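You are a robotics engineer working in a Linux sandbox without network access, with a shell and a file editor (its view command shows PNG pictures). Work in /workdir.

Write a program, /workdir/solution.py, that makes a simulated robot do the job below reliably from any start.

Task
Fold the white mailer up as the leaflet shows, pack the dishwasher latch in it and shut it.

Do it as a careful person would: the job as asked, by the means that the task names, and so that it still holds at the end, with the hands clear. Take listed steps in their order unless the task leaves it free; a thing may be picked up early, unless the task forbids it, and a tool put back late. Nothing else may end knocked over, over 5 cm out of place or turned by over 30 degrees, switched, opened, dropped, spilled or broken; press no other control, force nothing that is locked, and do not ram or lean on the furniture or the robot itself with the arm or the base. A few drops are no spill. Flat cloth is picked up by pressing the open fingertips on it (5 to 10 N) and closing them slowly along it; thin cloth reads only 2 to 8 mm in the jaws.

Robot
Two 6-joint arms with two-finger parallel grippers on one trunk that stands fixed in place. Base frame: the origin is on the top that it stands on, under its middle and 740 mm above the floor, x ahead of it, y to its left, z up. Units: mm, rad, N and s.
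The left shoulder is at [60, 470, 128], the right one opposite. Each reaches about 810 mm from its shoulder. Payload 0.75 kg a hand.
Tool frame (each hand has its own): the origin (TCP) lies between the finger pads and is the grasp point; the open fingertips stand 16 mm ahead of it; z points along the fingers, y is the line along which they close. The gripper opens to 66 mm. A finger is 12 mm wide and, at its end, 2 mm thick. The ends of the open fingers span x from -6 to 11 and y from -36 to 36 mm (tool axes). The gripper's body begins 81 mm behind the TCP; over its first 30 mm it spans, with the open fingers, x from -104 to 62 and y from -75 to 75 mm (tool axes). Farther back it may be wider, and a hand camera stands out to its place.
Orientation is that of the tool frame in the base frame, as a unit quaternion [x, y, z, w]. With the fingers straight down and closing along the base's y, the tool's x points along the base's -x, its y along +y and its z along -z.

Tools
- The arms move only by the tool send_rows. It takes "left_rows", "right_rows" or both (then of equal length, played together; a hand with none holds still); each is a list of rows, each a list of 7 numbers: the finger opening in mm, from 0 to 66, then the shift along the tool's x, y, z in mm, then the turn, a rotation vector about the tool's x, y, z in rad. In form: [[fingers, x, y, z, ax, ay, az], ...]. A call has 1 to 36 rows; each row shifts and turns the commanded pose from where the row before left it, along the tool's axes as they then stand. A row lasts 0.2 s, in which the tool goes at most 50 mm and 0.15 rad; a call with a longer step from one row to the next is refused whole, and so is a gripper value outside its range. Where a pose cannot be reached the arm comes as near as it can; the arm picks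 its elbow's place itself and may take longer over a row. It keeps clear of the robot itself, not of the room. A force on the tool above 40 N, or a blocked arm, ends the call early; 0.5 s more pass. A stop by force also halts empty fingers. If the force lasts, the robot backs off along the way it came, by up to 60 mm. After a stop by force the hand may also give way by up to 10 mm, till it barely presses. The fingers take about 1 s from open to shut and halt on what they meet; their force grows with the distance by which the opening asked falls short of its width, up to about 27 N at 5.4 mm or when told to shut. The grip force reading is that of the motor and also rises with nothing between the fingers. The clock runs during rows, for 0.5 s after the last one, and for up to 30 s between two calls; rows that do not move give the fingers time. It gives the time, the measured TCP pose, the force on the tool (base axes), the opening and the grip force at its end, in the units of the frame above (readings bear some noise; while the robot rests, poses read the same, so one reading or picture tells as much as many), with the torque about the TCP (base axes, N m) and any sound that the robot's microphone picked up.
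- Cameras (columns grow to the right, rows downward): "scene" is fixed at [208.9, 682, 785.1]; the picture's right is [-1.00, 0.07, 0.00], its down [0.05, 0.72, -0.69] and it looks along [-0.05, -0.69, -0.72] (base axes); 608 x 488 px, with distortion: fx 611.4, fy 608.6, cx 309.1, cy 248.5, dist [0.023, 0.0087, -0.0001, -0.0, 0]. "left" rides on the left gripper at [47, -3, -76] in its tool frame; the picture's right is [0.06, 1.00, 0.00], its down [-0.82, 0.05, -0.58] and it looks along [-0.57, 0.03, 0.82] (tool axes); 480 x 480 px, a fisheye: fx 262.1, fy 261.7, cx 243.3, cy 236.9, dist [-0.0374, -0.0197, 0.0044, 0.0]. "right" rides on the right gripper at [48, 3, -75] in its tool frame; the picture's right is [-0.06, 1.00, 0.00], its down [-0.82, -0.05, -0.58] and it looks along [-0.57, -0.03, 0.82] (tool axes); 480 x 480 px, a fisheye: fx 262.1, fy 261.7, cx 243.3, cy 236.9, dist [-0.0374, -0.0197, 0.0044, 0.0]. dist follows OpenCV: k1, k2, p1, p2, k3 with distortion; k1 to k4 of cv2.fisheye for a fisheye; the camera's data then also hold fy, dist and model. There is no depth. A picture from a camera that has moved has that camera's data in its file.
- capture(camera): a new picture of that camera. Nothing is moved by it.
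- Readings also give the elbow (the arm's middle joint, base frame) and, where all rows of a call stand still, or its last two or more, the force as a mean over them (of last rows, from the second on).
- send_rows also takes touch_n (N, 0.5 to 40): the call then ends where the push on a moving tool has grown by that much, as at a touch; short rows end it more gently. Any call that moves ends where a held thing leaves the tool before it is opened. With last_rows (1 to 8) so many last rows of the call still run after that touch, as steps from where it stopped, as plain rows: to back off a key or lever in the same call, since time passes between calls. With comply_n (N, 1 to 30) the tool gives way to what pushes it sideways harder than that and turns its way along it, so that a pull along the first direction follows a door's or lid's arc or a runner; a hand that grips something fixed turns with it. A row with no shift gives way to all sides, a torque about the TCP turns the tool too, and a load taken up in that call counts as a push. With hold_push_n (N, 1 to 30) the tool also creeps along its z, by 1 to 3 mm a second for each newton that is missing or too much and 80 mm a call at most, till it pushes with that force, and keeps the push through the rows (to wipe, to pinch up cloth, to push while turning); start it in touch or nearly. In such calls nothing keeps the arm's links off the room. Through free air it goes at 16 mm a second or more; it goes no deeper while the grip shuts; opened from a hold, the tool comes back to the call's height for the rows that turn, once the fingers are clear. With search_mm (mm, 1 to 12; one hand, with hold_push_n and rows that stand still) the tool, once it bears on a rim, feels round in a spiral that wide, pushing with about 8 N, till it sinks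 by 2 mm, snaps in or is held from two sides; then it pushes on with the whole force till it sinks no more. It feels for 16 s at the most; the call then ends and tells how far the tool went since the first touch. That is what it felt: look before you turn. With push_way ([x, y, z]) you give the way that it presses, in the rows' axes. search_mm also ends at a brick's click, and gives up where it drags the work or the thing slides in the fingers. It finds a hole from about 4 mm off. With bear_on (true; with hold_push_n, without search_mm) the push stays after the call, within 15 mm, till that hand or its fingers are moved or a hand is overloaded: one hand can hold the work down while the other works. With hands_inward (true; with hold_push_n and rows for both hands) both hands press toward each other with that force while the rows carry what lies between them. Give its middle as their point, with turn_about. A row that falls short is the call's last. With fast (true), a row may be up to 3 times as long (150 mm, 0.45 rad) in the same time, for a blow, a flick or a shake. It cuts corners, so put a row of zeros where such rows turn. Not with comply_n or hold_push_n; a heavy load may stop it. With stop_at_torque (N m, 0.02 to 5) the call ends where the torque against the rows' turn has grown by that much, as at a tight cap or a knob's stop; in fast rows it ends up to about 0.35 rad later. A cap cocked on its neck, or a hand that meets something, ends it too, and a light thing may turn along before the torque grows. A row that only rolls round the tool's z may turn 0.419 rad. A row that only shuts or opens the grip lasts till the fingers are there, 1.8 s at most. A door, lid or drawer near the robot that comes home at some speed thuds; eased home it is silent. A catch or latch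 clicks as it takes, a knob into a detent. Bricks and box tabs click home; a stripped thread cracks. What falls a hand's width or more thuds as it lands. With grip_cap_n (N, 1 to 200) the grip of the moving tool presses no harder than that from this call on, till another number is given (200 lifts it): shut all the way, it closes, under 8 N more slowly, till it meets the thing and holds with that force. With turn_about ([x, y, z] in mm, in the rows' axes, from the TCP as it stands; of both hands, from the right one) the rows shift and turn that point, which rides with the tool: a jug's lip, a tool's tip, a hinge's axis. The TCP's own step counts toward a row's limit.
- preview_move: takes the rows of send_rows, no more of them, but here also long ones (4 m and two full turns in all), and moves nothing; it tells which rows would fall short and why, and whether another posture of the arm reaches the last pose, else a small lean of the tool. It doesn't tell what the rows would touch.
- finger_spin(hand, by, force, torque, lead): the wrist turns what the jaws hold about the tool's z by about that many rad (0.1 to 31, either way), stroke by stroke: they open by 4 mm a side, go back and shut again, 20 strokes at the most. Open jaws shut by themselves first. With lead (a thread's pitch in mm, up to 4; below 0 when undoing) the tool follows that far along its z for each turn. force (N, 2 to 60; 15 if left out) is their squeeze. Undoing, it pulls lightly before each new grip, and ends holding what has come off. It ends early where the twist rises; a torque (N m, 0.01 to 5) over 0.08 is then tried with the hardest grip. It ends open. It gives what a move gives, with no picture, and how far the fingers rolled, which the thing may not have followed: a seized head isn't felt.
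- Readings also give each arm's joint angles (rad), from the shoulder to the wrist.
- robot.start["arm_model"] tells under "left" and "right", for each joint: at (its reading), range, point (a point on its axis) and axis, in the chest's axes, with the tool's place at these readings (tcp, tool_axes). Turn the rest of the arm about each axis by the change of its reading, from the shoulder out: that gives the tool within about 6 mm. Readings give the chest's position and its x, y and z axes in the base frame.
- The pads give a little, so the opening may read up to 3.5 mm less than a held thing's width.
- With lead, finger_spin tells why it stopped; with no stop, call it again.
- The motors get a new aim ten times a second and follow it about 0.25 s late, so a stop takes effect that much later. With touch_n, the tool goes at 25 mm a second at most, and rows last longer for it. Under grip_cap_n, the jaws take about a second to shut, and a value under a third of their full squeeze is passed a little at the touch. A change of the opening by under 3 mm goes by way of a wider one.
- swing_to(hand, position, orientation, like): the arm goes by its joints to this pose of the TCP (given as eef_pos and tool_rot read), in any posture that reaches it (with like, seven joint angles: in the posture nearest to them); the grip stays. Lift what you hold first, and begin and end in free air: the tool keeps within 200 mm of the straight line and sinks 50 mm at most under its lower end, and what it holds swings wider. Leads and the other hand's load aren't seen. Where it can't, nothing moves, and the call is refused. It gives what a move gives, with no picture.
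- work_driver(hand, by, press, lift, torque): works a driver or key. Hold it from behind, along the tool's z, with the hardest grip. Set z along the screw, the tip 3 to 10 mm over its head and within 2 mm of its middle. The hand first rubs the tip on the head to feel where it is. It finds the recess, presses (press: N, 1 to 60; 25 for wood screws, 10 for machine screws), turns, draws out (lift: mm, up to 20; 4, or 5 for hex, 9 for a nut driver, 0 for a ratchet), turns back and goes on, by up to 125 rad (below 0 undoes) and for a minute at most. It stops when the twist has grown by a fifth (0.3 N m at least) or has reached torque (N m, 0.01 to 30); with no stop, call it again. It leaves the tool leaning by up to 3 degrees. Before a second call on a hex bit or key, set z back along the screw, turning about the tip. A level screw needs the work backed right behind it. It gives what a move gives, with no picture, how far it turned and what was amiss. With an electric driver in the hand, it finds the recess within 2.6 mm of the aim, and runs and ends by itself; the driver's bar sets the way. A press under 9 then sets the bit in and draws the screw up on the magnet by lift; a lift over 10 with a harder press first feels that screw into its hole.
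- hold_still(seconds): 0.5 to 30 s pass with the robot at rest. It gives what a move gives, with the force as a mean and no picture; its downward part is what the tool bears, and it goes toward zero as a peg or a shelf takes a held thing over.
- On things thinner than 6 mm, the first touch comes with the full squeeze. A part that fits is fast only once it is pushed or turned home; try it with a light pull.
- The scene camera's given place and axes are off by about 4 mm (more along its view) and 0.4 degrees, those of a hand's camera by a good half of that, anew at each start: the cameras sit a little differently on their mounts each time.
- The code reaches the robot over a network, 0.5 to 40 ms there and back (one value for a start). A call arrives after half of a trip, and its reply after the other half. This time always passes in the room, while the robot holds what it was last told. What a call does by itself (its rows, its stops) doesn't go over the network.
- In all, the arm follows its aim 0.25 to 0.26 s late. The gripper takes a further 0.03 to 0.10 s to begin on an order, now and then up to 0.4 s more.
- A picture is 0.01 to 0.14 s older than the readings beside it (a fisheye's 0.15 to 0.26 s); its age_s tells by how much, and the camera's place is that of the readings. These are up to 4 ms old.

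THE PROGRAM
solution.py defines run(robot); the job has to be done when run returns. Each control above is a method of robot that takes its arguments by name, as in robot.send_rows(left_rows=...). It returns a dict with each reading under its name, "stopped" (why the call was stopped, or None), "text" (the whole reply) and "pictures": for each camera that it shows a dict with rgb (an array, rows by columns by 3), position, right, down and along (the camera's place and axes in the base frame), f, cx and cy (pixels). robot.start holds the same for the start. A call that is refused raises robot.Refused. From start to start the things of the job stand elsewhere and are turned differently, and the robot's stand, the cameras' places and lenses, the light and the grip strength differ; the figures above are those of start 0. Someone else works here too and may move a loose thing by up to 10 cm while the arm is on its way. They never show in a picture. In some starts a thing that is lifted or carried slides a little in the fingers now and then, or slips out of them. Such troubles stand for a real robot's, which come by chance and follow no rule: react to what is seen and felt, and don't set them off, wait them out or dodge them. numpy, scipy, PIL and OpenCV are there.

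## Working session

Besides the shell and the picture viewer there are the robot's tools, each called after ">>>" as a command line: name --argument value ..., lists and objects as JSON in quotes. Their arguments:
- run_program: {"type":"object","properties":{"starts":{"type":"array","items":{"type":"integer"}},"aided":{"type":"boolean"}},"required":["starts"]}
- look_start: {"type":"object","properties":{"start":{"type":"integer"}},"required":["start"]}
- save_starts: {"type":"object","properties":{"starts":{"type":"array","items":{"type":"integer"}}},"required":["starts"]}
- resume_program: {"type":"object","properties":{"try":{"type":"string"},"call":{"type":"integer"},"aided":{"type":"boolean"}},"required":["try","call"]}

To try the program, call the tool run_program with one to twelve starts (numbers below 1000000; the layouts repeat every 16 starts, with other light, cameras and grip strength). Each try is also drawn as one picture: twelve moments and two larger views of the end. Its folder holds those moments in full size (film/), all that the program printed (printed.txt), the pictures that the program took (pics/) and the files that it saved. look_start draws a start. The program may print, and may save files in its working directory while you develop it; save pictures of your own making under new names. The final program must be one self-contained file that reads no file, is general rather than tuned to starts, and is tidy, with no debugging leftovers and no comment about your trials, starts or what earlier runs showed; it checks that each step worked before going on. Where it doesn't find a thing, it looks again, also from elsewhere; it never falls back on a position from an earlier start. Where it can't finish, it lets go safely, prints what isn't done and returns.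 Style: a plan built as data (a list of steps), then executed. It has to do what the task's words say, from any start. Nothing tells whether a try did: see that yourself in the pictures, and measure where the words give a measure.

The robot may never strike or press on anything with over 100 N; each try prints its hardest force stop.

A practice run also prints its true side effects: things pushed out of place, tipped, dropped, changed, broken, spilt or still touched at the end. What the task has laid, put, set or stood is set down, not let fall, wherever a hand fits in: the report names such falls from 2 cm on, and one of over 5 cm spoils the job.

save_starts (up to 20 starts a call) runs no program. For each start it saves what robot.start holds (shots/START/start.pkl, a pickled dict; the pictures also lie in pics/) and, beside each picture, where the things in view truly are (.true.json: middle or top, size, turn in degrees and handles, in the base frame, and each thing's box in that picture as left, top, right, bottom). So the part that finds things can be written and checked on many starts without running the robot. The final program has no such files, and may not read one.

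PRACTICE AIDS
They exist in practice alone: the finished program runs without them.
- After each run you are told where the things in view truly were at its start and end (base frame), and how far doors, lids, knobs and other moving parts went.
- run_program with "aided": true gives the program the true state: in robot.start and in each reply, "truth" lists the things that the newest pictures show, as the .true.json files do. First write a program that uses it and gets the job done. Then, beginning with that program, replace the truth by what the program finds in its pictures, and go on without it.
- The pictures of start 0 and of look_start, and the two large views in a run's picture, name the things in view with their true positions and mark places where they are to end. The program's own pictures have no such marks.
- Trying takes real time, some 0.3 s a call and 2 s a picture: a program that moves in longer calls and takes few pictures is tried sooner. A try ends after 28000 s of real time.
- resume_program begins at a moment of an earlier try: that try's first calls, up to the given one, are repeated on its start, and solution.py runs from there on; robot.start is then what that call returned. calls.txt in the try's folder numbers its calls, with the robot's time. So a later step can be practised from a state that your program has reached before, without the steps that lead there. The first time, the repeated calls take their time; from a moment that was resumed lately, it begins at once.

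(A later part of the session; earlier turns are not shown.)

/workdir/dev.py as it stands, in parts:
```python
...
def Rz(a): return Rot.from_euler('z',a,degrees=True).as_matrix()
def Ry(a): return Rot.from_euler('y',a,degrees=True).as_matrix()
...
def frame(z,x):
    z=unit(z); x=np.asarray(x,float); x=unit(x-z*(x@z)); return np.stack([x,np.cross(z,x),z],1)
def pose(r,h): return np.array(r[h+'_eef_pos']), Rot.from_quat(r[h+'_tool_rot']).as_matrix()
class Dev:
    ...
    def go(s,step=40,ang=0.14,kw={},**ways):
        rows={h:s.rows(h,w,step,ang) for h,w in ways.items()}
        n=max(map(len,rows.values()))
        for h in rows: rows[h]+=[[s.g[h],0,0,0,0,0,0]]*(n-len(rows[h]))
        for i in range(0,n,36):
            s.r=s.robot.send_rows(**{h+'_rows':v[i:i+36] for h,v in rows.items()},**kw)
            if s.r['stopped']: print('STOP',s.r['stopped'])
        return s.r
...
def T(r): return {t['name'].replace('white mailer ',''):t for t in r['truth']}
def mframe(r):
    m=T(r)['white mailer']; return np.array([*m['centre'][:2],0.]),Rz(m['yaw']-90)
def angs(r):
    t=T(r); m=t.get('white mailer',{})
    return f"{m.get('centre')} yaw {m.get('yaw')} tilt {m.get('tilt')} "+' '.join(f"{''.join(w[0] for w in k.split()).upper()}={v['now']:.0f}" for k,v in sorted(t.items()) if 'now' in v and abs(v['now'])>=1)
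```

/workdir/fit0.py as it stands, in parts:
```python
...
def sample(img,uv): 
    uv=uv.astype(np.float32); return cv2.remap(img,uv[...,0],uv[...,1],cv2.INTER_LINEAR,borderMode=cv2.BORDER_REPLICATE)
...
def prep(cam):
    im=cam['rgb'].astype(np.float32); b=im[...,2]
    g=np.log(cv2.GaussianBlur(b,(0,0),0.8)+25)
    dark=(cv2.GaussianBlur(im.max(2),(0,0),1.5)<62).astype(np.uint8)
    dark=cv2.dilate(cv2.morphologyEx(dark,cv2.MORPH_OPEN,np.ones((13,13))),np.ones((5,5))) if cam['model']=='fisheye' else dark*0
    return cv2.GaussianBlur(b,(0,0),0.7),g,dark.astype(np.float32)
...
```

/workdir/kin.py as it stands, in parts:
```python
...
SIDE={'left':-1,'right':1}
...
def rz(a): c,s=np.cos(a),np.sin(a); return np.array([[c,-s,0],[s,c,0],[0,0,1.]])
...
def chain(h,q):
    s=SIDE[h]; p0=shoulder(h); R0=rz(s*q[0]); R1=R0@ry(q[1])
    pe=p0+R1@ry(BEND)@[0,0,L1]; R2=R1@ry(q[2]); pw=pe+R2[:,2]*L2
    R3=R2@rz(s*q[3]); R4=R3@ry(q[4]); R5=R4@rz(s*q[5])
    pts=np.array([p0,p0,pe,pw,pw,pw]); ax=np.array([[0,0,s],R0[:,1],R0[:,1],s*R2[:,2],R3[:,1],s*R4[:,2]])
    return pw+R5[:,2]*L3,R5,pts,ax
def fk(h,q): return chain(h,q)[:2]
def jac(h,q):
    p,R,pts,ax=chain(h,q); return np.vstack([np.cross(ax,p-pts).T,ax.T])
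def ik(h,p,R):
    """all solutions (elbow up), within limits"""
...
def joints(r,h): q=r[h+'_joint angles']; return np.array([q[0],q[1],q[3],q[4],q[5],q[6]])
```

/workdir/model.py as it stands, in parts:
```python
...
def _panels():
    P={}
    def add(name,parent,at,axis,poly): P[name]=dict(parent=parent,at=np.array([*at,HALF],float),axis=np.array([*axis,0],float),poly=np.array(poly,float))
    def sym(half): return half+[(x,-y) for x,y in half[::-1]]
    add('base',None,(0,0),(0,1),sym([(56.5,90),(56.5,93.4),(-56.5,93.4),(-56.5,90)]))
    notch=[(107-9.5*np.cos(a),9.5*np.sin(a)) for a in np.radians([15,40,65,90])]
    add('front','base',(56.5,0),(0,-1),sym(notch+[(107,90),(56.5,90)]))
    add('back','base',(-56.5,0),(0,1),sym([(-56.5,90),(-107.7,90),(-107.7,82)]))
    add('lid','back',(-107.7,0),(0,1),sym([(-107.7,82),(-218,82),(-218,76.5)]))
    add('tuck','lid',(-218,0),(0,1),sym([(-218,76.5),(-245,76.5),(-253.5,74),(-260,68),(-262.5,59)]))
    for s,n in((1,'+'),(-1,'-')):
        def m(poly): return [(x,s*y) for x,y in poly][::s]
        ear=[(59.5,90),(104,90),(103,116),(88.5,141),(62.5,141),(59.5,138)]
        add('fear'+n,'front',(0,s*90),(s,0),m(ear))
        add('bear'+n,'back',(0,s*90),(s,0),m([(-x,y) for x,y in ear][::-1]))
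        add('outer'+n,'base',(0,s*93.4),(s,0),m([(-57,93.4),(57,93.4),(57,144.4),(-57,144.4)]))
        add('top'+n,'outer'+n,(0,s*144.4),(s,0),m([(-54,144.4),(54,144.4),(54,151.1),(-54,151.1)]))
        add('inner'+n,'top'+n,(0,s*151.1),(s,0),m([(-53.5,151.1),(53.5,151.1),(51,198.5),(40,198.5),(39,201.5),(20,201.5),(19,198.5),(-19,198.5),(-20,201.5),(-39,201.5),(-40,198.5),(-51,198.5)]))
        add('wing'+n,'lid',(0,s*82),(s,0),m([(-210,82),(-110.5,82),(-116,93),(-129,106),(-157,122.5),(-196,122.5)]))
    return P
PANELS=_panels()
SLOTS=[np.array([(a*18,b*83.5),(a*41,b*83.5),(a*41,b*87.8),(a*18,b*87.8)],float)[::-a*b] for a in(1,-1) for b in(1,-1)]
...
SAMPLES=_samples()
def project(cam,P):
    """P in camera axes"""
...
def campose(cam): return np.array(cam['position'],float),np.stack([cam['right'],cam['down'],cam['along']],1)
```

View /workdir/tmp/a.png

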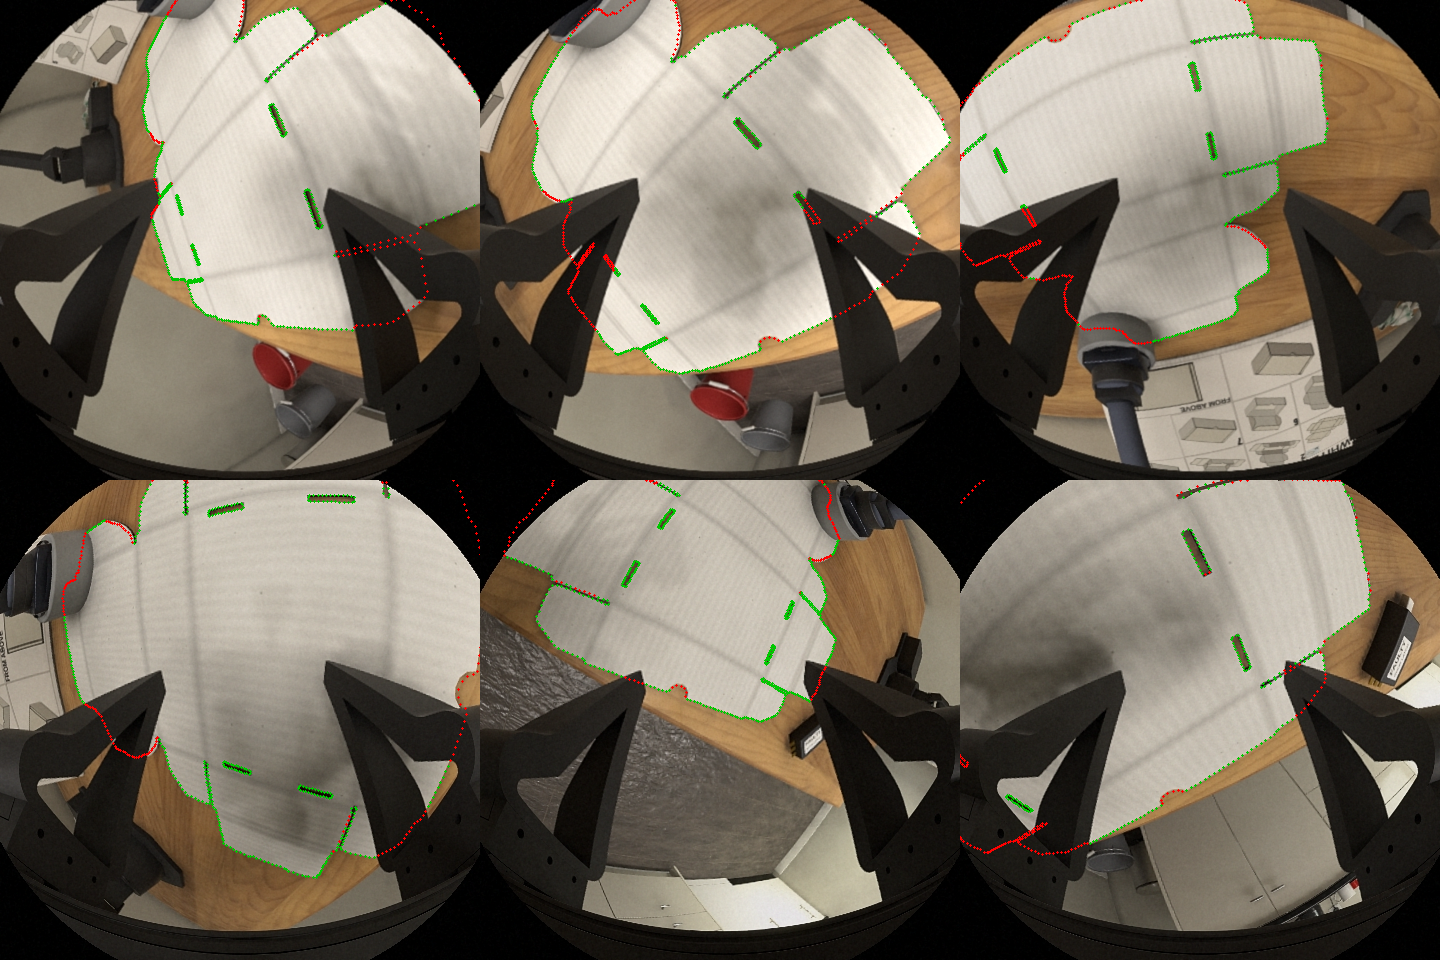

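```bash
cd /workdir; cat > t1.py <<'E'
from fit0 import *
import kin
from scipy.optimize import least_squares
C=pickle.load(open('tmp/cal.pkl','rb'))
s=4.0
X,Y=np.meshgrid(np.arange(-270,115,1/s),np.arange(-10,210,1/s),indexing='ij')
acc=0;ws=0
for st in C:
    for h,r,cam,p,R,n,m in C[st]:
        if h=='scene': continue
        b,g,dark=prep(cam)
        for sg in(1,-1):
            P=(np.stack([X,Y*sg,0*X+3],-1)-p); d=np.linalg.norm(P,axis=-1); uv=project(cam,P@R)
            w=(p[2]/d/d)**3*(np.hypot(uv[...,0]-240,uv[...,1]-240)<235)*(sample(dark,uv)<.1)
            acc=acc+sample(cam['rgb'].astype(np.float32),uv)*w[...,None]; ws=ws+w
o=np.ascontiguousarray((acc/ws[...,None]).astype(np.uint8)[...,::-1])
for poly in [p['poly'] for p in PANELS.values()]+SLOTS:
    cv2.polylines(o,[np.int32(np.c_[(poly[:,1]+10)*s,(poly[:,0]+270)*s]*16)],True,(255,0,0),1,cv2.LINE_AA,4)
cv2.imwrite('tmp/a.png',cv2.rotate(o,cv2.ROTATE_90_COUNTERCLOCKWISE))
np.set_printoptions(precision=2)
for st in C:
  for h in('left','right'):
    D=[]
    for hh,r,cam,p,R,n,m in C[st]:
        if hh!=h: continue
        c,M=mframe(r); pt,Rt=pose(r,h); pc,Rc=campose(cam); q=kin.joints(r,h); q=min(kin.ik(h,pt,Rt),key=lambda a:abs(a-q).sum())
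        D.append((q,Rt.T@(pc-pt),Rt.T@Rc,c+M@p,M@R,np.r_[r[h+'_ft_force'],1000*np.array(r[h+'_wrist_torque'])],c))
    mp=np.mean([d[1] for d in D],0); mR=Rot.from_matrix([d[2] for d in D]).mean().as_matrix()
    print(st,h,'mount',mp,np.std([d[1] for d in D],0))
    def grav(q):
        p,R,pts,ax=kin.chain(h,q); ms=[(0.8,(pts[1]+pts[2])/2,1),(0.8,(pts[2]+pts[3])/2,3),(0.9,pts[3]+R@[-10,0,70],5)]
        return np.array([sum(ax[j]@np.cross(c-pts[j],[0,0,-9.8*m]) for m,c,k in ms if k>=j) for j in range(6)])/1000
    for mode in range(4):
        def res(x):
            out=[]
            for q,_,_,p,R,F,c in D:
                fr=kin.jac(h,q).T@F/1000
                qq=q+x[:6]+(mode>0)*x[12:18]*grav(q)+(mode==2)*x[18:24]*np.sign(grav(q))+(mode==3)*x[18:24]*np.tanh(fr*3)
                pt,Rt=kin.fk(h,qq); W=kin.rz(x[26])
                out+=[*(pt+Rt@(mp+x[6:9])-(c+W@(p-c)+[x[24],x[25],0])),*(Rot.from_matrix(Rt@Rot.from_rotvec(x[9:12]).as_matrix()@mR@(W@R).T).as_rotvec()*150)]
            return np.r_[out,x[:6]*20,x[6:9]*.4,x[9:12]*150,x[12:24]*20,x[24:26]*2,x[26]*100]
        f=least_squares(res,np.zeros(27),x_scale='jac'); r=f.fun[:6*len(D)].reshape(-1,6); x=f.x
        print('  ',mode,'rms',r.std(0)*[1,1,1,.38,.38,.38],'dq',np.degrees(x[:6]),'mount',x[6:9],np.degrees(x[9:12]),np.degrees(x[12:18]) if mode else'',np.degrees(x[18:24]) if mode>1 else '')
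E
python3 t1.py
```

```text
14 left mount [ 46.98  -2.79 -75.12] [0.51 0.46 0.24]
   0 rms [0.79 1.01 0.5  0.15 0.17 0.1 ] dq [ 0.59 -0.37  0.28  0.29 -1.96 -1.7 ] mount [ 4.25  1.45 -5.04] [-0.06 -0.31 -0.  ]  
   1 rms [0.79 0.98 0.46 0.14 0.18 0.12] dq [ 0.6  -0.26 -1.17  0.29 -1.86 -1.69] mount [ 4.25  1.51 -5.07] [-0.07 -0.31 -0.  ] [ 0.   -0.02  0.39  0.2  -0.74 -0.54] 
   2 rms [0.78 0.97 0.46 0.14 0.17 0.14] dq [ 0.59 -0.13 -0.62  0.29 -1.83 -1.7 ] mount [ 4.24  1.5  -5.09] [-0.06 -0.31 -0.  ] [-0.   -0.02  0.41  0.4  -0.34 -0.27] [-0.   -0.13 -0.62 -0.05 -0.12 -0.02]
   3 rms [0.8  0.91 0.47 0.15 0.17 0.13] dq [ 0.6  -0.22 -0.91  0.3  -1.92 -1.69] mount [ 4.27  1.49 -4.99] [-0.05 -0.31 -0.  ] [ 0.   -0.02  0.34 -0.   -0.64 -0.55] [-0.04 -0.02  0.01  0.07  0.04  0.12]
14 right mount [ 46.81   2.91 -75.08] [0.43 0.47 0.25]
   0 rms [0.81 0.8  0.62 0.12 0.16 0.07] dq [-0.31  0.44 -0.52  0.58  0.74 -0.85] mount [-0.1  -0.53  4.99] [-0.15 -0.16 -0.01]  
   1 rms [0.72 0.77 0.51 0.12 0.17 0.08] dq [-0.28  0.77 -1.28  0.58  0.72 -0.87] mount [-0.   -0.39  4.55] [-0.17 -0.13 -0.01] [-0.   -0.04  0.2   0.12 -0.71 -0.09] 
   2 rms [0.72 0.76 0.51 0.12 0.17 0.08] dq [-0.28  0.39 -0.67  0.56  0.73 -0.86] mount [ 0.01 -0.39  4.55] [-0.16 -0.13 -0.01] [-0.   -0.04  0.22  0.2  -0.6  -0.2 ] [ 0.    0.39 -0.67 -0.03 -0.03  0.01]
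   3 rms [0.7  0.74 0.48 0.12 0.16 0.09] dq [-0.28  0.75 -1.4   0.58  0.7  -0.85] mount [-0.04 -0.39  4.52] [-0.17 -0.13 -0.01] [-0.   -0.04  0.24  0.07 -0.83  0.1 ] [-0.01 -0.07  0.04  0.04 -0.06 -0.26]
9 left mount [ 47.1   -2.62 -74.88] [0.61 0.51 0.32]
   0 rms [0.57 0.77 0.63 0.15 0.15 0.09] dq [-0.05  0.3  -0.32 -0.09  0.31  1.36] mount [-1.51  0.86  1.22] [ 0.27 -0.16 -0.04]  
   1 rms [0.57 0.74 0.55 0.15 0.14 0.09] dq [-0.04  0.72 -0.57 -0.12  0.35  1.32] mount [-1.5   0.9   0.75] [ 0.26 -0.18 -0.04] [ 0.   -0.04  0.05 -0.21 -0.49  0.64] 
   2 rms [0.58 0.75 0.55 0.15 0.13 0.08] dq [-0.05  0.36 -0.31 -0.14  0.36  1.31] mount [-1.49  0.89  0.73] [ 0.26 -0.17 -0.04] [-0.   -0.04  0.06 -0.09 -0.6   0.56] [ 0.    0.36 -0.31 -0.05  0.02  0.02]
   3 rms [0.58 0.64 0.51 0.15 0.14 0.08] dq [-0.04  0.79 -0.75 -0.15  0.33  1.36] mount [-1.37  0.85  0.56] [ 0.26 -0.18 -0.04] [-0.   -0.05  0.1  -0.45 -0.42  0.41] [-0.05 -0.06  0.04 -0.08  0.01 -0.02]
9 right mount [ 46.97   2.82 -75.05] [0.56 0.71 0.34]
   0 rms [0.93 1.11 0.57 0.1  0.2  0.44] dq [-0.89 -0.03  0.04  1.87  0.63 -0.94] mount [ 1.13  0.25 -1.19] [-0.14 -0.12 -0.02]  
   1 rms [0.86 1.04 0.52 0.12 0.21 0.44] dq [-0.88 -0.05 -1.15  1.85  0.57 -0.92] mount [ 1.03  0.29 -1.33] [-0.15 -0.12 -0.02] [ 0.   -0.    0.36  0.1  -0.24 -1.24] 
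   2 rms [0.84 1.04 0.51 0.13 0.21 0.43] dq [-0.88 -0.03 -0.58  1.84  0.57 -0.9 ] mount [ 1.04  0.31 -1.33] [-0.16 -0.12 -0.02] [ 0.   -0.    0.36  0.52 -0.37 -1.52] [-0.   -0.03 -0.58 -0.13  0.02  0.04]
   3 rms [0.88 1.01 0.52 0.12 0.21 0.43] dq [-0.88 -0.11 -1.26  1.84  0.57 -0.9 ] mount [ 1.04  0.31 -1.31] [-0.16 -0.13 -0.02] [-0.    0.    0.39  0.07 -0.37 -1.57] [-0.03  0.02 -0.02 -0.03 -0.02  0.23]
```

View /workdir/tmp/a.png

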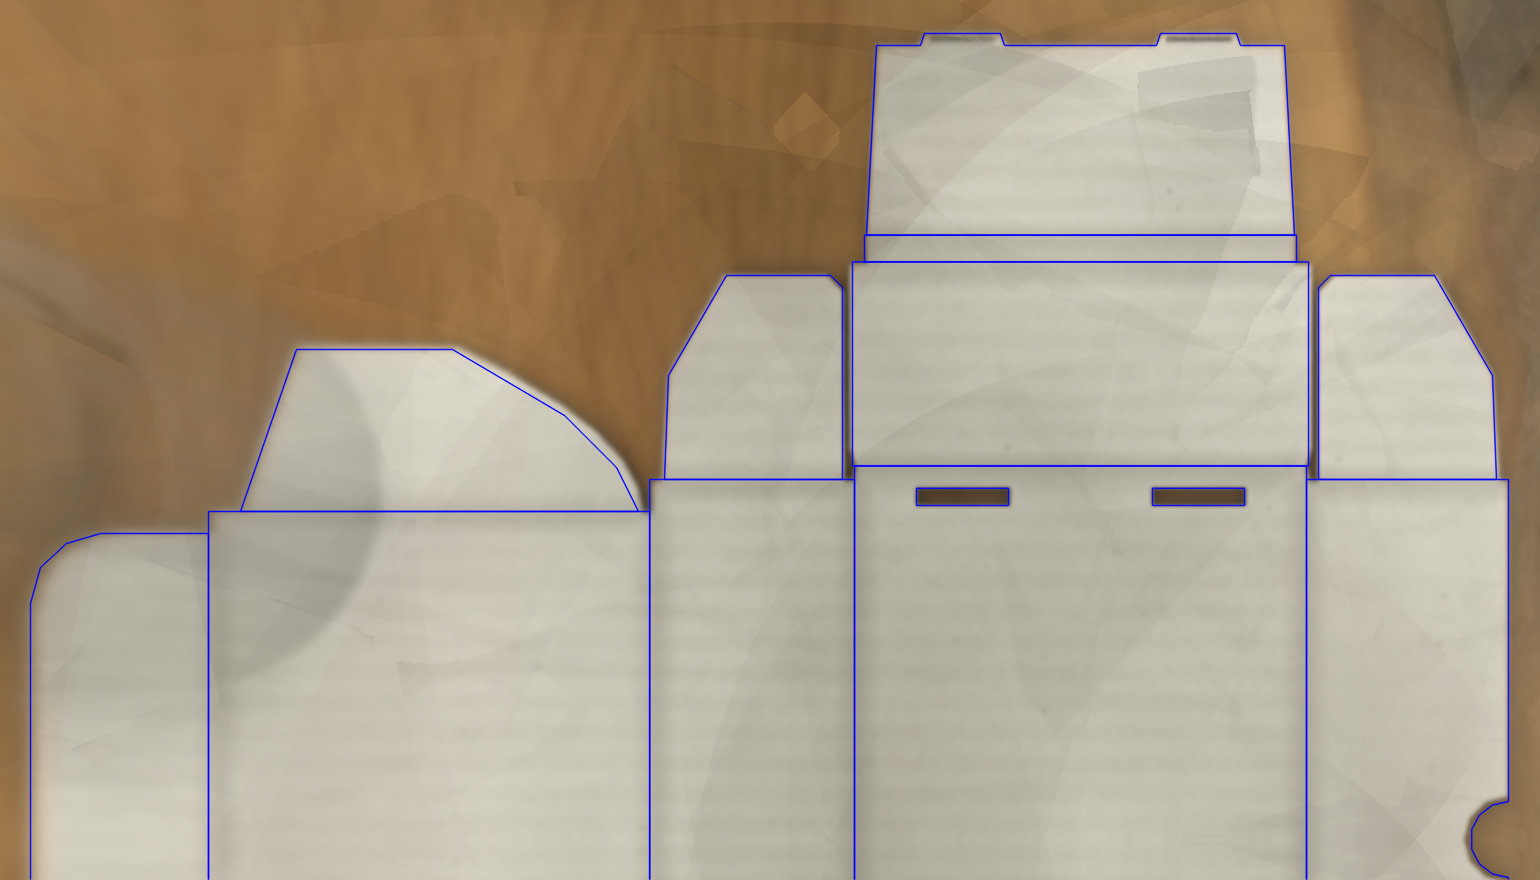

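```bash
cd /workdir; sed -i 's/(-210,82),(-110.5,82),(-116,93),(-129,106),(-157,122.5),(-196,122.5)/(-209.5,82),(-109.5,82),(-112,90),(-118,98),(-129,107.5),(-156,123),(-196,123)/; s/107-9.5\*np.cos(a),9.5\*np.sin(a)/107-10.3*np.cos(a),10.3*np.sin(a)/; s/(-245,76.5),(-253.5,74),(-260,68),(-262.5,59)/(-245,76.5),(-253.5,73.5),(-259.5,67.5),(-262,59)/' model.py
cat > solution.py <<'E'
import os,sys
sys.path.insert(0,'/workdir')
from dev import *
import kin
def run(robot):
    d=Dev(robot); rng=np.random.default_rng(1); log=[]
    for blk in range(4):
        for h in kin.SIDE:
            s=kin.SIDE[h]
            tip=np.array([[250,-160*s,120],[330,-300*s,100],[200,-250*s,130],[300,-140*s,130]][blk],float)
            R=frame([[0,s,-1],[0,0,-1],[0,0.3*s,-1],[-.6,.3*s,-1]][blk],[-1,0,0])
            d.r=robot.swing_to(hand=h,position=tip.tolist(),orientation=Rot.from_matrix(R).as_quat().tolist()); d.cmd[h]=(tip,R)
        home=dict(d.cmd); log.append((dict(d.cmd),d.r))
        for i in range(30):
            w={}
            for h in kin.SIDE:
                if i%3==0: p,R=home[h]; a=1
                else: p,R=d.cmd[h]; a=0.25
                w[h]=[(p+rng.uniform(-25,25,3)*a,R@Rot.from_rotvec(rng.uniform(-.1,.1,3)*a).as_matrix(),0)]
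            d.go(step=8,ang=.05,**w); log.append((dict(d.cmd),d.r))
            if i%10==9: d.r=robot.hold_still(seconds=2); log.append((dict(d.cmd),d.r))
    pickle.dump(log,open('log.pkl','wb'))
E
```

```text
(no output)
```

>>> run_program --starts '[14,9]' --aided true

```text
start 14: the program ran to its end; ended at 179 s after 140 calls; force stops 0; side effects: none; picture: runs/007_start14/film.png
truly, at the start (base frame, mm): white mailer middle [275.0, -146.0, 2.0], turned 82.0 degrees; dishwasher latch middle [162.0, 182.0, 12.0], turned -111.0 degrees; white mailer inside top [271.0, -145.0, 3.0], turned 82.0 degrees; white mailer right inner wall middle [299.0, 29.0, 2.0], turned to 0.0 degrees (shut 90.0, open 0.0); white mailer right wall top middle [295.0, 1.0, 2.0], turned to 0.0 degrees (shut 90.0, open 0.0); white mailer right outer wall middle [291.0, -28.0, 2.0], turned to -0.0 degrees (shut 90.0, open 0.0); white mailer right front ear middle [370.0, -43.0, 2.0], turned to -0.0 degrees (shut 90.0, open 0.0); white mailer right back ear middle [210.0, -21.0, 2.0], turned to 0.0 degrees (shut 90.0, open 0.0); white mailer front wall middle [356.0, -157.0, 2.0], turned to -0.0 degrees (shut 90.0, open 0.0); white mailer left outer wall middle [259.0, -264.0, 2.0], turned to -0.0 degrees (shut 90.0, open 0.0); white mailer right lid wing middle [126.0, -24.0, 2.0], turned to 0.0 degrees (shut 90.0, open 0.0); white mailer left front ear middle [339.0, -270.0, 2.0], turned to -0.0 degrees (shut 90.0, open 0.0); white mailer back wall middle [193.0, -135.0, 2.0], turned to -0.0 degrees (shut 90.0, open 0.0); white mailer left wall top middle [255.0, -292.0, 2.0], turned to 0.0 degrees (shut 90.0, open 0.0); white mailer left back ear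 middle [179.0, -248.0, 2.0], turned to 0.0 degrees (shut 90.0, open 0.0); white mailer left inner wall middle [251.0, -320.0, 2.0], turned to 0.0 degrees (shut 90.0, open 0.0)
truly, at the end (base frame, mm): white mailer middle [275.0, -146.0, 2.0], turned 82.0 degrees; dishwasher latch middle [162.0, 182.0, 12.0], turned -111.0 degrees; white mailer inside top [271.0, -145.0, 3.0], turned 82.0 degrees; white mailer front wall middle [356.0, -157.0, 2.0], turned to -0.0 degrees (shut 90.0, open 0.0); white mailer right outer wall middle [291.0, -28.0, 2.0], turned to -0.0 degrees (shut 90.0, open 0.0); white mailer right front ear middle [370.0, -43.0, 2.0], turned to -0.0 degrees (shut 90.0, open 0.0); white mailer back wall middle [193.0, -135.0, 2.0], turned to -0.0 degrees (shut 90.0, open 0.0); white mailer right wall top middle [295.0, 1.0, 2.0], turned to 0.0 degrees (shut 90.0, open 0.0); white mailer right inner wall middle [299.0, 29.0, 2.0], turned to 0.0 degrees (shut 90.0, open 0.0); white mailer right back ear middle [210.0, -21.0, 2.0], turned to 0.0 degrees (shut 90.0, open 0.0); white mailer left outer wall middle [259.0, -264.0, 2.0], turned to -0.0 degrees (shut 90.0, open 0.0); white mailer left front ear middle [339.0, -270.0, 2.0], turned to -0.0 degrees (shut 90.0, open 0.0); white mailer left wall top middle [255.0, -292.0, 2.0], turned to 0.0 degrees (shut 90.0, open 0.0); white mailer left back ear middle [179.0, -248.0, 2.0], turned to 0.0 degrees (shut 90.0, open 0.0); white mailer lid middle [114.0, -124.0, 2.0], turned to -0.0 degrees (shut 90.0, open 0.0); white mailer left inner wall middle [251.0, -320.0, 2.0], turned to 0.0 degrees (shut 90.0, open 0.0)
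truly, parts that move: white mailer right inner wall turns from 90 (shut) to 0 (open) degrees: 0 at the start, 0 to 0 on the way, 0 at the end; white mailer right wall top turns from 90 (shut) to 0 (open) degrees: 0 at the start, 0 to 0 on the way, 0 at the end; white mailer right outer wall turns from 90 (shut) to 0 (open) degrees: -0 at the start, -0 to -0 on the way, -0 at the end; white mailer right front ear turns from 90 (shut) to 0 (open) degrees: -0 at the start, -0 to -0 on the way, -0 at the end; white mailer right back ear turns from 90 (shut) to 0 (open) degrees: 0 at the start, 0 to 0 on the way, 0 at the end; white mailer front wall turns from 90 (shut) to 0 (open) degrees: -0 at the start, -0 to -0 on the way, -0 at the end; white mailer left outer wall turns from 90 (shut) to 0 (open) degrees: -0 at the start, -0 to -0 on the way, -0 at the end; white mailer right lid wing turns from 90 (shut) to 0 (open) degrees: 0 at the start, 0 to 0 on the way, 0 at the end

start 9: the program ran to its end; ended at 174 s after 140 calls; force stops 0; side effects: none; picture: runs/007_start9/film.png
truly, at the start (base frame, mm): white mailer middle [239.0, -42.0, 2.0], turned 101.0 degrees; dishwasher latch middle [283.0, 200.0, 12.0], turned 150.0 degrees; white mailer inside top [235.0, -43.0, 3.0], turned 101.0 degrees; white mailer left front ear middle [340.0, -138.0, 2.0], turned to -0.0 degrees (shut 90.0, open 0.0); white mailer left outer wall middle [262.0, -159.0, 2.0], turned to -0.0 degrees (shut 90.0, open 0.0); white mailer front wall middle [319.0, -26.0, 2.0], turned to 0.0 degrees (shut 90.0, open 0.0); white mailer left wall top middle [268.0, -187.0, 2.0], turned to 0.0 degrees (shut 90.0, open 0.0); white mailer left inner wall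 middle [273.0, -215.0, 2.0], turned to 0.0 degrees (shut 90.0, open 0.0); white mailer left back ear middle [182.0, -170.0, 2.0], turned to 0.0 degrees (shut 90.0, open 0.0); white mailer right front ear middle [295.0, 86.0, 2.0], turned to -0.0 degrees (shut 90.0, open 0.0); white mailer back wall middle [158.0, -58.0, 2.0], turned to -0.0 degrees (shut 90.0, open 0.0); white mailer right inner wall middle [204.0, 131.0, 2.0], turned to 0.0 degrees (shut 90.0, open 0.0); white mailer right wall top middle [209.0, 103.0, 2.0], turned to 0.0 degrees (shut 90.0, open 0.0); white mailer right outer wall middle [215.0, 75.0, 2.0], turned to -0.0 degrees (shut 90.0, open 0.0); white mailer left lid wing middle [98.0, -173.0, 2.0], turned to 0.0 degrees (shut 90.0, open 0.0); white mailer lid middle [79.0, -74.0, 2.0], turned to -0.0 degrees (shut 90.0, open 0.0)
truly, at the end (base frame, mm): white mailer middle [239.0, -42.0, 2.0], turned 101.0 degrees; dishwasher latch middle [283.0, 200.0, 12.0], turned 150.0 degrees; white mailer inside top [235.0, -43.0, 3.0], turned 101.0 degrees; white mailer left front ear middle [340.0, -138.0, 2.0], turned to -0.0 degrees (shut 90.0, open 0.0); white mailer left outer wall middle [262.0, -159.0, 2.0], turned to -0.0 degrees (shut 90.0, open 0.0); white mailer left wall top middle [268.0, -187.0, 2.0], turned to 0.0 degrees (shut 90.0, open 0.0); white mailer left inner wall middle [273.0, -215.0, 2.0], turned to 0.0 degrees (shut 90.0, open 0.0); white mailer right front ear middle [295.0, 86.0, 2.0], turned to -0.0 degrees (shut 90.0, open 0.0); white mailer front wall middle [319.0, -26.0, 2.0], turned to 0.0 degrees (shut 90.0, open 0.0); white mailer right inner wall middle [204.0, 131.0, 2.0], turned to 0.0 degrees (shut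 90.0, open 0.0); white mailer right wall top middle [209.0, 103.0, 2.0], turned to 0.0 degrees (shut 90.0, open 0.0); white mailer left back ear middle [182.0, -170.0, 2.0], turned to 0.0 degrees (shut 90.0, open 0.0); white mailer right outer wall middle [215.0, 75.0, 2.0], turned to -0.0 degrees (shut 90.0, open 0.0); white mailer back wall middle [158.0, -58.0, 2.0], turned to -0.0 degrees (shut 90.0, open 0.0); white mailer right back ear middle [137.0, 54.0, 2.0], turned to 0.0 degrees (shut 90.0, open 0.0); white mailer left lid wing middle [98.0, -173.0, 2.0], turned to 0.0 degrees (shut 90.0, open 0.0)
truly, parts that move: white mailer left front ear turns from 90 (shut) to 0 (open) degrees: -0 at the start, -0 to -0 on the way, -0 at the end; white mailer left outer wall turns from 90 (shut) to 0 (open) degrees: -0 at the start, -0 to -0 on the way, -0 at the end; white mailer front wall turns from 90 (shut) to 0 (open) degrees: 0 at the start, 0 to 0 on the way, 0 at the end; white mailer left wall top turns from 90 (shut) to 0 (open) degrees: 0 at the start, 0 to 0 on the way, 0 at the end; white mailer left inner wall turns from 90 (shut) to 0 (open) degrees: 0 at the start, 0 to 0 on the way, 0 at the end; white mailer left back ear turns from 90 (shut) to 0 (open) degrees: 0 at the start, 0 to 0 on the way, 0 at the end; white mailer right front ear turns from 90 (shut) to 0 (open) degrees: -0 at the start, -0 to -0 on the way, -0 at the end; white mailer back wall turns from 90 (shut) to 0 (open) degrees: -0 at the start, -0 to -0 on the way, -0 at the end
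```

```bash
cd /workdir; cat > t2.py <<'E'
from dev import *
import kin
np.set_printoptions(precision=2)
def grav(h,q):
    p,R,pts,ax=kin.chain(h,q); ms=[(0.8,(pts[1]+pts[2])/2,1),(0.8,(pts[2]+pts[3])/2,3),(0.9,pts[3]+R@[-10,0,70],5)]
    return np.array([sum(ax[j]@np.cross(c-pts[j],[0,0,-9.8*m]) for m,c,k in ms if k>=j) for j in range(6)])/1000
canvas=np.full((800,1800,3),255,np.uint8)
for row,(st,h) in enumerate([(14,'left'),(14,'right'),(9,'left'),(9,'right')]):
    L=pickle.load(open(f'runs/007_start{st}/log.pkl','rb'))
    Q=[];QC=[];G=[];TA=[]
    for cmd,r in L:
        q=kin.joints(r,h); q=min(kin.ik(h,*pose(r,h)),key=lambda a:abs(a-q).sum()); qc=min(kin.ik(h,*cmd[h]),key=lambda a:abs(a-q).sum())
        Q.append(kin.joints(r,h));QC.append(qc);G.append(grav(h,q)); TA.append(kin.jac(h,q).T@np.r_[r[h+'_ft_force'],1000*np.array(r[h+'_wrist_torque'])]/1000)
    Q,QC,G,TA=map(np.array,(Q,QC,G,TA)); E=np.degrees(Q-QC)[1:]; dQ=np.degrees(np.diff(Q,axis=0)); G=G[1:];TA=TA[1:]
    for j in range(6):
        m=abs(dQ[:,j])>.4
        A=np.c_[np.ones(len(E)),G[:,j],np.sign(dQ[:,j]),np.sign(dQ[:,j])*abs(G[:,j])]
        if j in(0,3,4,5): A=A[:,:3]
        x=np.linalg.lstsq(A[m],E[m,j],rcond=None)[0]
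        B=np.c_[np.ones(len(E)),G[:,j],E[:,j]]; y=np.linalg.lstsq(B,TA[:,j],rcond=None)[0]
        print(st,h,j,x,'res %.2f'%(A[m]@x-E[m,j]).std(),'G %.2f..%.2f'%(G[:,j].min(),G[:,j].max()),'| tau fit',y,'%.2f'%(B@y-TA[:,j]).std())
        for a,b in zip(dQ[:,j],E[:,j]-x[1]*G[:,j]-x[0]): cv2.circle(canvas,(int(j*300+150+np.clip(a,-4,4)*35),int(row*200+100-b*90)),2,(0,0,0),-1)
cv2.imwrite('tmp/a.png',canvas)
E
python3 t2.py
```

```text
14 left 0 [-0.01  0.   -0.28] res 0.14 G 0.00..0.00 | tau fit [-0.07  0.    0.57] 0.50
14 left 1 [ 0.08  0.14 -0.13 -0.08] res 0.14 G 1.57..7.46 | tau fit [0.01 0.02 0.09] 0.56
14 left 2 [-0.21  0.22 -1.    0.13] res 0.15 G 3.11..3.90 | tau fit [ 1.88 -1.06  3.32] 0.66
14 left 3 [-0.04  0.78 -0.16] res 0.23 G -0.31..0.07 | tau fit [-0.01  0.09 -0.28] 0.25
14 left 4 [-0.03  0.22 -0.12] res 0.19 G -0.18..0.25 | tau fit [-0.2   0.31 -1.22] 0.94
14 left 5 [-0.16  3.74 -0.3 ] res 0.26 G -0.01..0.07 | tau fit [ 0.02 -0.3   0.1 ] 0.05
14 right 0 [-0.03  0.   -0.27] res 0.16 G 0.00..0.00 | tau fit [-0.01  0.    0.51] 0.45
14 right 1 [ 0.11  0.13 -0.18 -0.07] res 0.14 G 1.78..7.20 | tau fit [0.15 0.   0.08] 0.45
14 right 2 [-0.81  0.38 -0.2  -0.08] res 0.17 G 3.26..3.86 | tau fit [ 1.3  -0.82  3.05] 0.70
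14 right 3 [-0.03  0.71 -0.21] res 0.20 G -0.33..0.11 | tau fit [-0.01  0.18 -0.09] 0.22
14 right 4 [ 0.    0.67 -0.13] res 0.21 G -0.17..0.23 | tau fit [-0.06  0.57 -1.07] 0.87
14 right 5 [-0.06 -0.49 -0.32] res 0.24 G -0.01..0.07 | tau fit [0.01 0.   0.1 ] 0.05
9 left 0 [-0.02  0.   -0.3 ] res 0.11 G 0.00..0.00 | tau fit [-0.07  0.    0.5 ] 0.49
9 left 1 [ 0.13  0.13 -0.17 -0.07] res 0.13 G 1.55..7.47 | tau fit [-0.06  0.03  0.2 ] 0.52
9 left 2 [-0.41  0.27 -0.91  0.12] res 0.15 G 3.11..3.90 | tau fit [ 1.34 -0.88  3.37] 0.64
9 left 3 [-0.    1.13 -0.18] res 0.22 G -0.31..0.08 | tau fit [-0.01  0.45 -0.31] 0.24
9 left 4 [-0.02  0.45 -0.15] res 0.17 G -0.18..0.25 | tau fit [-0.12  0.73 -1.45] 0.91
9 left 5 [-0.16  3.13 -0.27] res 0.25 G -0.01..0.07 | tau fit [ 0.02 -0.73  0.12] 0.05
9 right 0 [-0.    0.   -0.29] res 0.11 G 0.00..0.00 | tau fit [-0.02  0.    0.58] 0.44
9 right 1 [ 0.12  0.14 -0.18 -0.07] res 0.12 G 1.78..7.19 | tau fit [ 0.16 -0.01  0.19] 0.44
9 right 2 [-0.37  0.25  0.08 -0.15] res 0.15 G 3.26..3.86 | tau fit [ 0.87 -0.7   3.08] 0.60
9 right 3 [-0.08  0.37 -0.19] res 0.19 G -0.33..0.11 | tau fit [-0.03  0.2  -0.2 ] 0.21
9 right 4 [-0.02  0.58 -0.11] res 0.17 G -0.17..0.24 | tau fit [-0.11  0.69 -1.27] 0.84
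9 right 5 [-0.03 -0.95 -0.3 ] res 0.25 G -0.01..0.07 | tau fit [0.   0.18 0.1 ] 0.05
```

View /workdir/tmp/a.png

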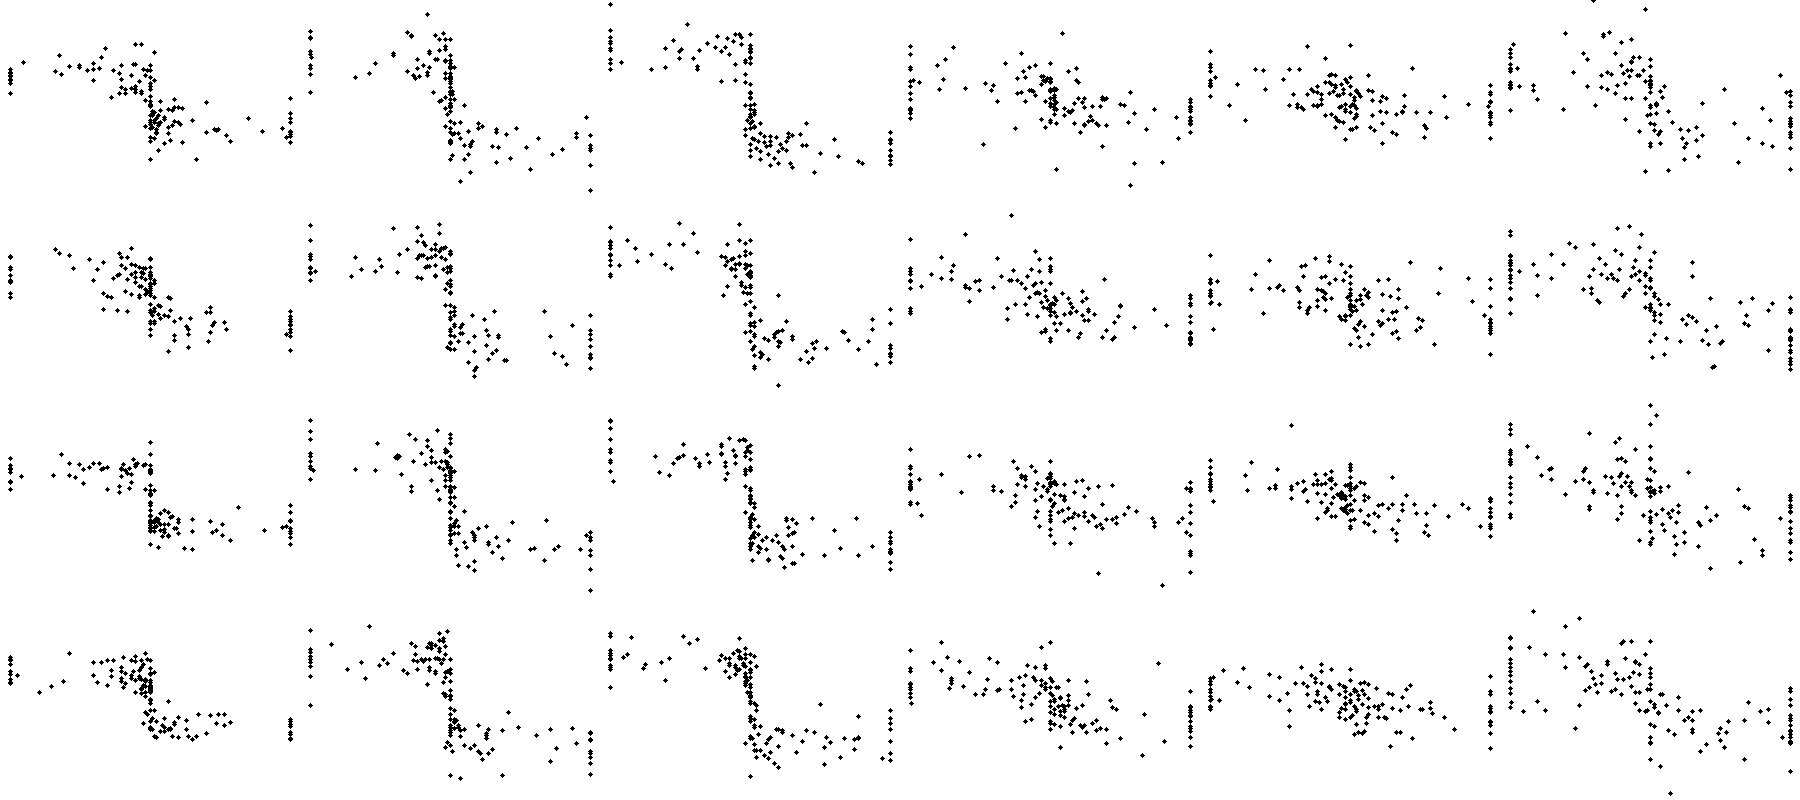

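```bash
cd /workdir
cat > core.py <<'E'
import numpy as np, pickle, cv2
from scipy.spatial.transform import Rotation as Rot
import kin
from kin import SIDE
from dev import unit,frame,Rx,Ry,Rz,pose,T,mframe,angs
TIP=np.array([2.5,0,16.])
GIVE=np.radians([0.14,0.14,0.25,0.6,0.6,1.0])   # rad per N m
def gravity(h,q):
    p,R,pts,ax=kin.chain(h,q); ms=[(0.8,(pts[1]+pts[2])/2,1),(0.8,(pts[2]+pts[3])/2,3),(0.9,pts[3]+R@[-10,0,70],5)]
    return np.array([sum(ax[j]@np.cross(c-pts[j],[0,0,-9.8*m]) for m,c,k in ms if k>=j) for j in range(6)])/1000
def sag_band(h,q):
    G=gravity(h,q)
    return np.radians([0,0.11+0.135*G[1],-0.4+0.265*G[2],0.75*G[3],0.5*G[4],0]),np.radians([0.28,0.16+0.072*abs(G[1]),0.48,0.17,0.13,0.25])
class Way:
    def __init__(s,p,R,gap=0,push=(0,0,0),at=TIP):
        s.p=np.array(p,float); s.R=R; s.gap=gap; s.push=np.array(push,float); s.at=np.array(at,float)
    @property
    def tcp(s): return s.p-s.R@s.at
class Arm:
    def __init__(s,h,r):
        s.h=h; s.dq=np.zeros(6); s.read(r); s.sync()
    def read(s,r):
        q=kin.joints(r,s.h); sol=kin.ik(s.h,*pose(r,s.h)); q2=min(sol,key=lambda a:abs(a-q).sum()) if sol else q
        s.q=(q+q2)/2 if abs(q2-q).max()<.004 else q; s.gap=r[s.h+'_finger_gap']
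    def sync(s):
        s.des=s.q.copy(); s.side=np.zeros(6); s.cmd=kin.fk(s.h,s.q-sag_band(s.h,s.q)[0]); s.bias=np.zeros(6)
        p,R=s.true(); s.way=Way(p+R@TIP,R,66 if s.gap>60 else max(0,s.gap))
    def true(s): return kin.fk(s.h,s.q+s.dq)
    def solve(s,p,R,near):
        sol=kin.ik(s.h,p,R)
        if not sol: raise ValueError(f'{s.h} cannot reach {p}')
        return min(sol,key=lambda a:abs(a-near).sum())-s.dq
    def row(s,w):
        q=s.solve(w.tcp,w.R,s.des); sag,band=sag_band(s.h,q)
        if abs(q-s.des).max()>1: print('JUMP',s.h,q,s.des)
        s.side=np.clip(s.side+(q-s.des)/np.radians(0.08),-1,1); s.des=q
        tau=kin.jac(s.h,q).T@np.r_[w.push,np.cross(w.R@w.at,w.push)]/1000
        side=np.clip(s.side+tau*GIVE/band*2,-1,1)
        p,R=kin.fk(s.h,q-sag+band*side+tau*GIVE+s.bias); p0,R0=s.cmd; s.cmd=(p,R); s.way=w
        return [float(np.clip(w.gap,0,66)),*map(float,R0.T@(p-p0)),*map(float,Rot.from_matrix(R0.T@R).as_rotvec())]
def blend(a,b,f):
    R=a.R@Rot.from_rotvec(Rot.from_matrix(a.R.T@b.R).as_rotvec()*f).as_matrix(); p0=a.tcp+a.R@b.at
    return Way(p0+(b.p-p0)*f,R,a.gap+(b.gap-a.gap)*f,a.push+(b.push-a.push)*f,b.at)
class Bot:
    def __init__(s,robot):
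        s.robot=robot; s.r=robot.start; s.arm={h:Arm(h,s.r) for h in SIDE}
    def take(s,r):
        s.r=r
        for a in s.arm.values(): a.read(r)
    def move(s,speed=120,kw={},**paths):
        rows={h:[] for h in paths}
        for i in range(max(map(len,paths.values()))):
            seg={h:(s.arm[h].way,w[min(i,len(w)-1)]) for h,w in paths.items()}
            n=max(max(np.linalg.norm(b.tcp-a.tcp)/(speed*.2),np.linalg.norm(Rot.from_matrix(a.R.T@b.R).as_rotvec())/min(.11,speed*.002),abs(b.gap-a.gap)/14,np.linalg.norm(b.push-a.push)/4) for a,b in seg.values())
            n=max(1,int(np.ceil(n-1e-6)))
            for h,(a,b) in seg.items(): rows[h]+=[s.arm[h].row(blend(a,b,(k+1)/n)) for k in range(n)]
        n=len(next(iter(rows.values())))
        for i in range(0,n,36):
            s.take(s.robot.send_rows(**{h+'_rows':v[i:i+36] for h,v in rows.items()},**kw))
            if s.r['stopped']:
                print('STOP',s.r['stopped'])
                for h in paths: s.arm[h].sync()
                return False
        return True
    def swing(s,h,w,near=None):
        a=s.arm[h]; sol=kin.ik(h,w.tcp,w.R); q=max(sol,key=lambda q:q[4]>0)-a.dq if near is None else a.solve(w.tcp,w.R,near)
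        sag,band=sag_band(h,q); side=np.sign(q-a.q); qc=q-sag+band*side; p,R=kin.fk(h,qc)
        s.take(s.robot.swing_to(hand=h,position=p.tolist(),orientation=Rot.from_matrix(R).as_quat().tolist(),like=np.insert(qc,2,0).tolist()))
        a.cmd=(p,R); a.des=q; a.side=side; a.bias=np.zeros(6); a.way=Way(w.p,w.R,a.way.gap,at=w.at)
        if w.gap!=a.way.gap: s.move(**{h:[w]})
    def where(s,h):
        a=s.arm[h]; p,R=a.true(); return p+R@a.way.at
    def err(s,h): return s.where(h)-s.arm[h].way.p
DQ={14:{'left':[0.59,-0.37,0.28,0.29,-1.96,-1.7],'right':[-0.31,0.44,-0.52,0.58,0.74,-0.85]},9:{'left':[-0.05,0.3,-0.32,-0.09,0.31,1.36],'right':[-0.89,-0.03,0.04,1.87,0.63,-0.94]}}
def tool(tilt,az,roll):
    """fingers lean by tilt from straight down toward azimuth az; roll 0: fisheye below, closing line level"""
    return Rz(az)@Ry(180-tilt)@Rz(roll)
class Log:
    def __init__(s): s.f=open('log.txt','w')
    def __call__(s,*a): print(*a,file=s.f,flush=True)
E
cat > solution.py <<'E'
import os,sys
sys.path.insert(0,'/workdir')
from core import *
def run(robot):
    b=Bot(robot); log=Log()
    for h in SIDE: b.arm[h].dq=np.radians(DQ[9][h])
    c,M=mframe(robot.start); robot.capture(camera='scene')
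    def W(p,R,g=0,push=(0,0,0),at=TIP): return Way(c+M@np.array(p,float),M@R,g,M@np.array(push,float),at)
    def st(tag): log(tag,'L',M.T@b.err('left'),'R',M.T@b.err('right'),angs(b.r))
    # left holds the + outer wall side; right scoops the - side wall
    Rh=tool(35,-90,0); Rs=tool(55,90,90); at=TIP+[0,34,0]
    if (Rs@at)[2]>(Rs@TIP)[2]: at=TIP-[0,34,0]
    b.swing('right',W([0,-220,50],Rs,66,at=at)); b.swing('left',W([0,-60,50],Rh,66)); st('above')
    b.move(left=[W([0,-60,12],Rh,66)],speed=50); st('near')
    b.move(left=[W([0,-60,3],Rh,66,push=[0,0,-10])],speed=30); st('hold')
    for z in (20,10,5,2,0): b.move(right=[W([0,-212,z],Rs,66,at=at)],speed=40); st(z)
    b.move(right=[W([0,-212,0],Rs,66,[0,0,-2],at=at)],speed=40); st('press')
    for y in (-204,-199,-194,-189,-184): b.move(right=[W([0,y,0],Rs,66,[0,0,-1],at=at)],speed=30); st(y)
    robot.capture(camera='right')
    for y,z in ((-184,3),(-182,6),(-178,10),(-170,15),(-160,20)): b.move(right=[W([0,y,z],Rs,66,at=at)],speed=30); st((y,z))
    robot.capture(camera='right');robot.capture(camera='scene')
E
cat > lg.sh <<'E'
#!/bin/bash
# print log of the newest run(s)
d=$(ls -d /workdir/runs/* | tail -${1:-1})
for x in $d; do echo == $x; cat $x/log.txt; done
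E
chmod +x lg.sh
```

```text
(no output)
```

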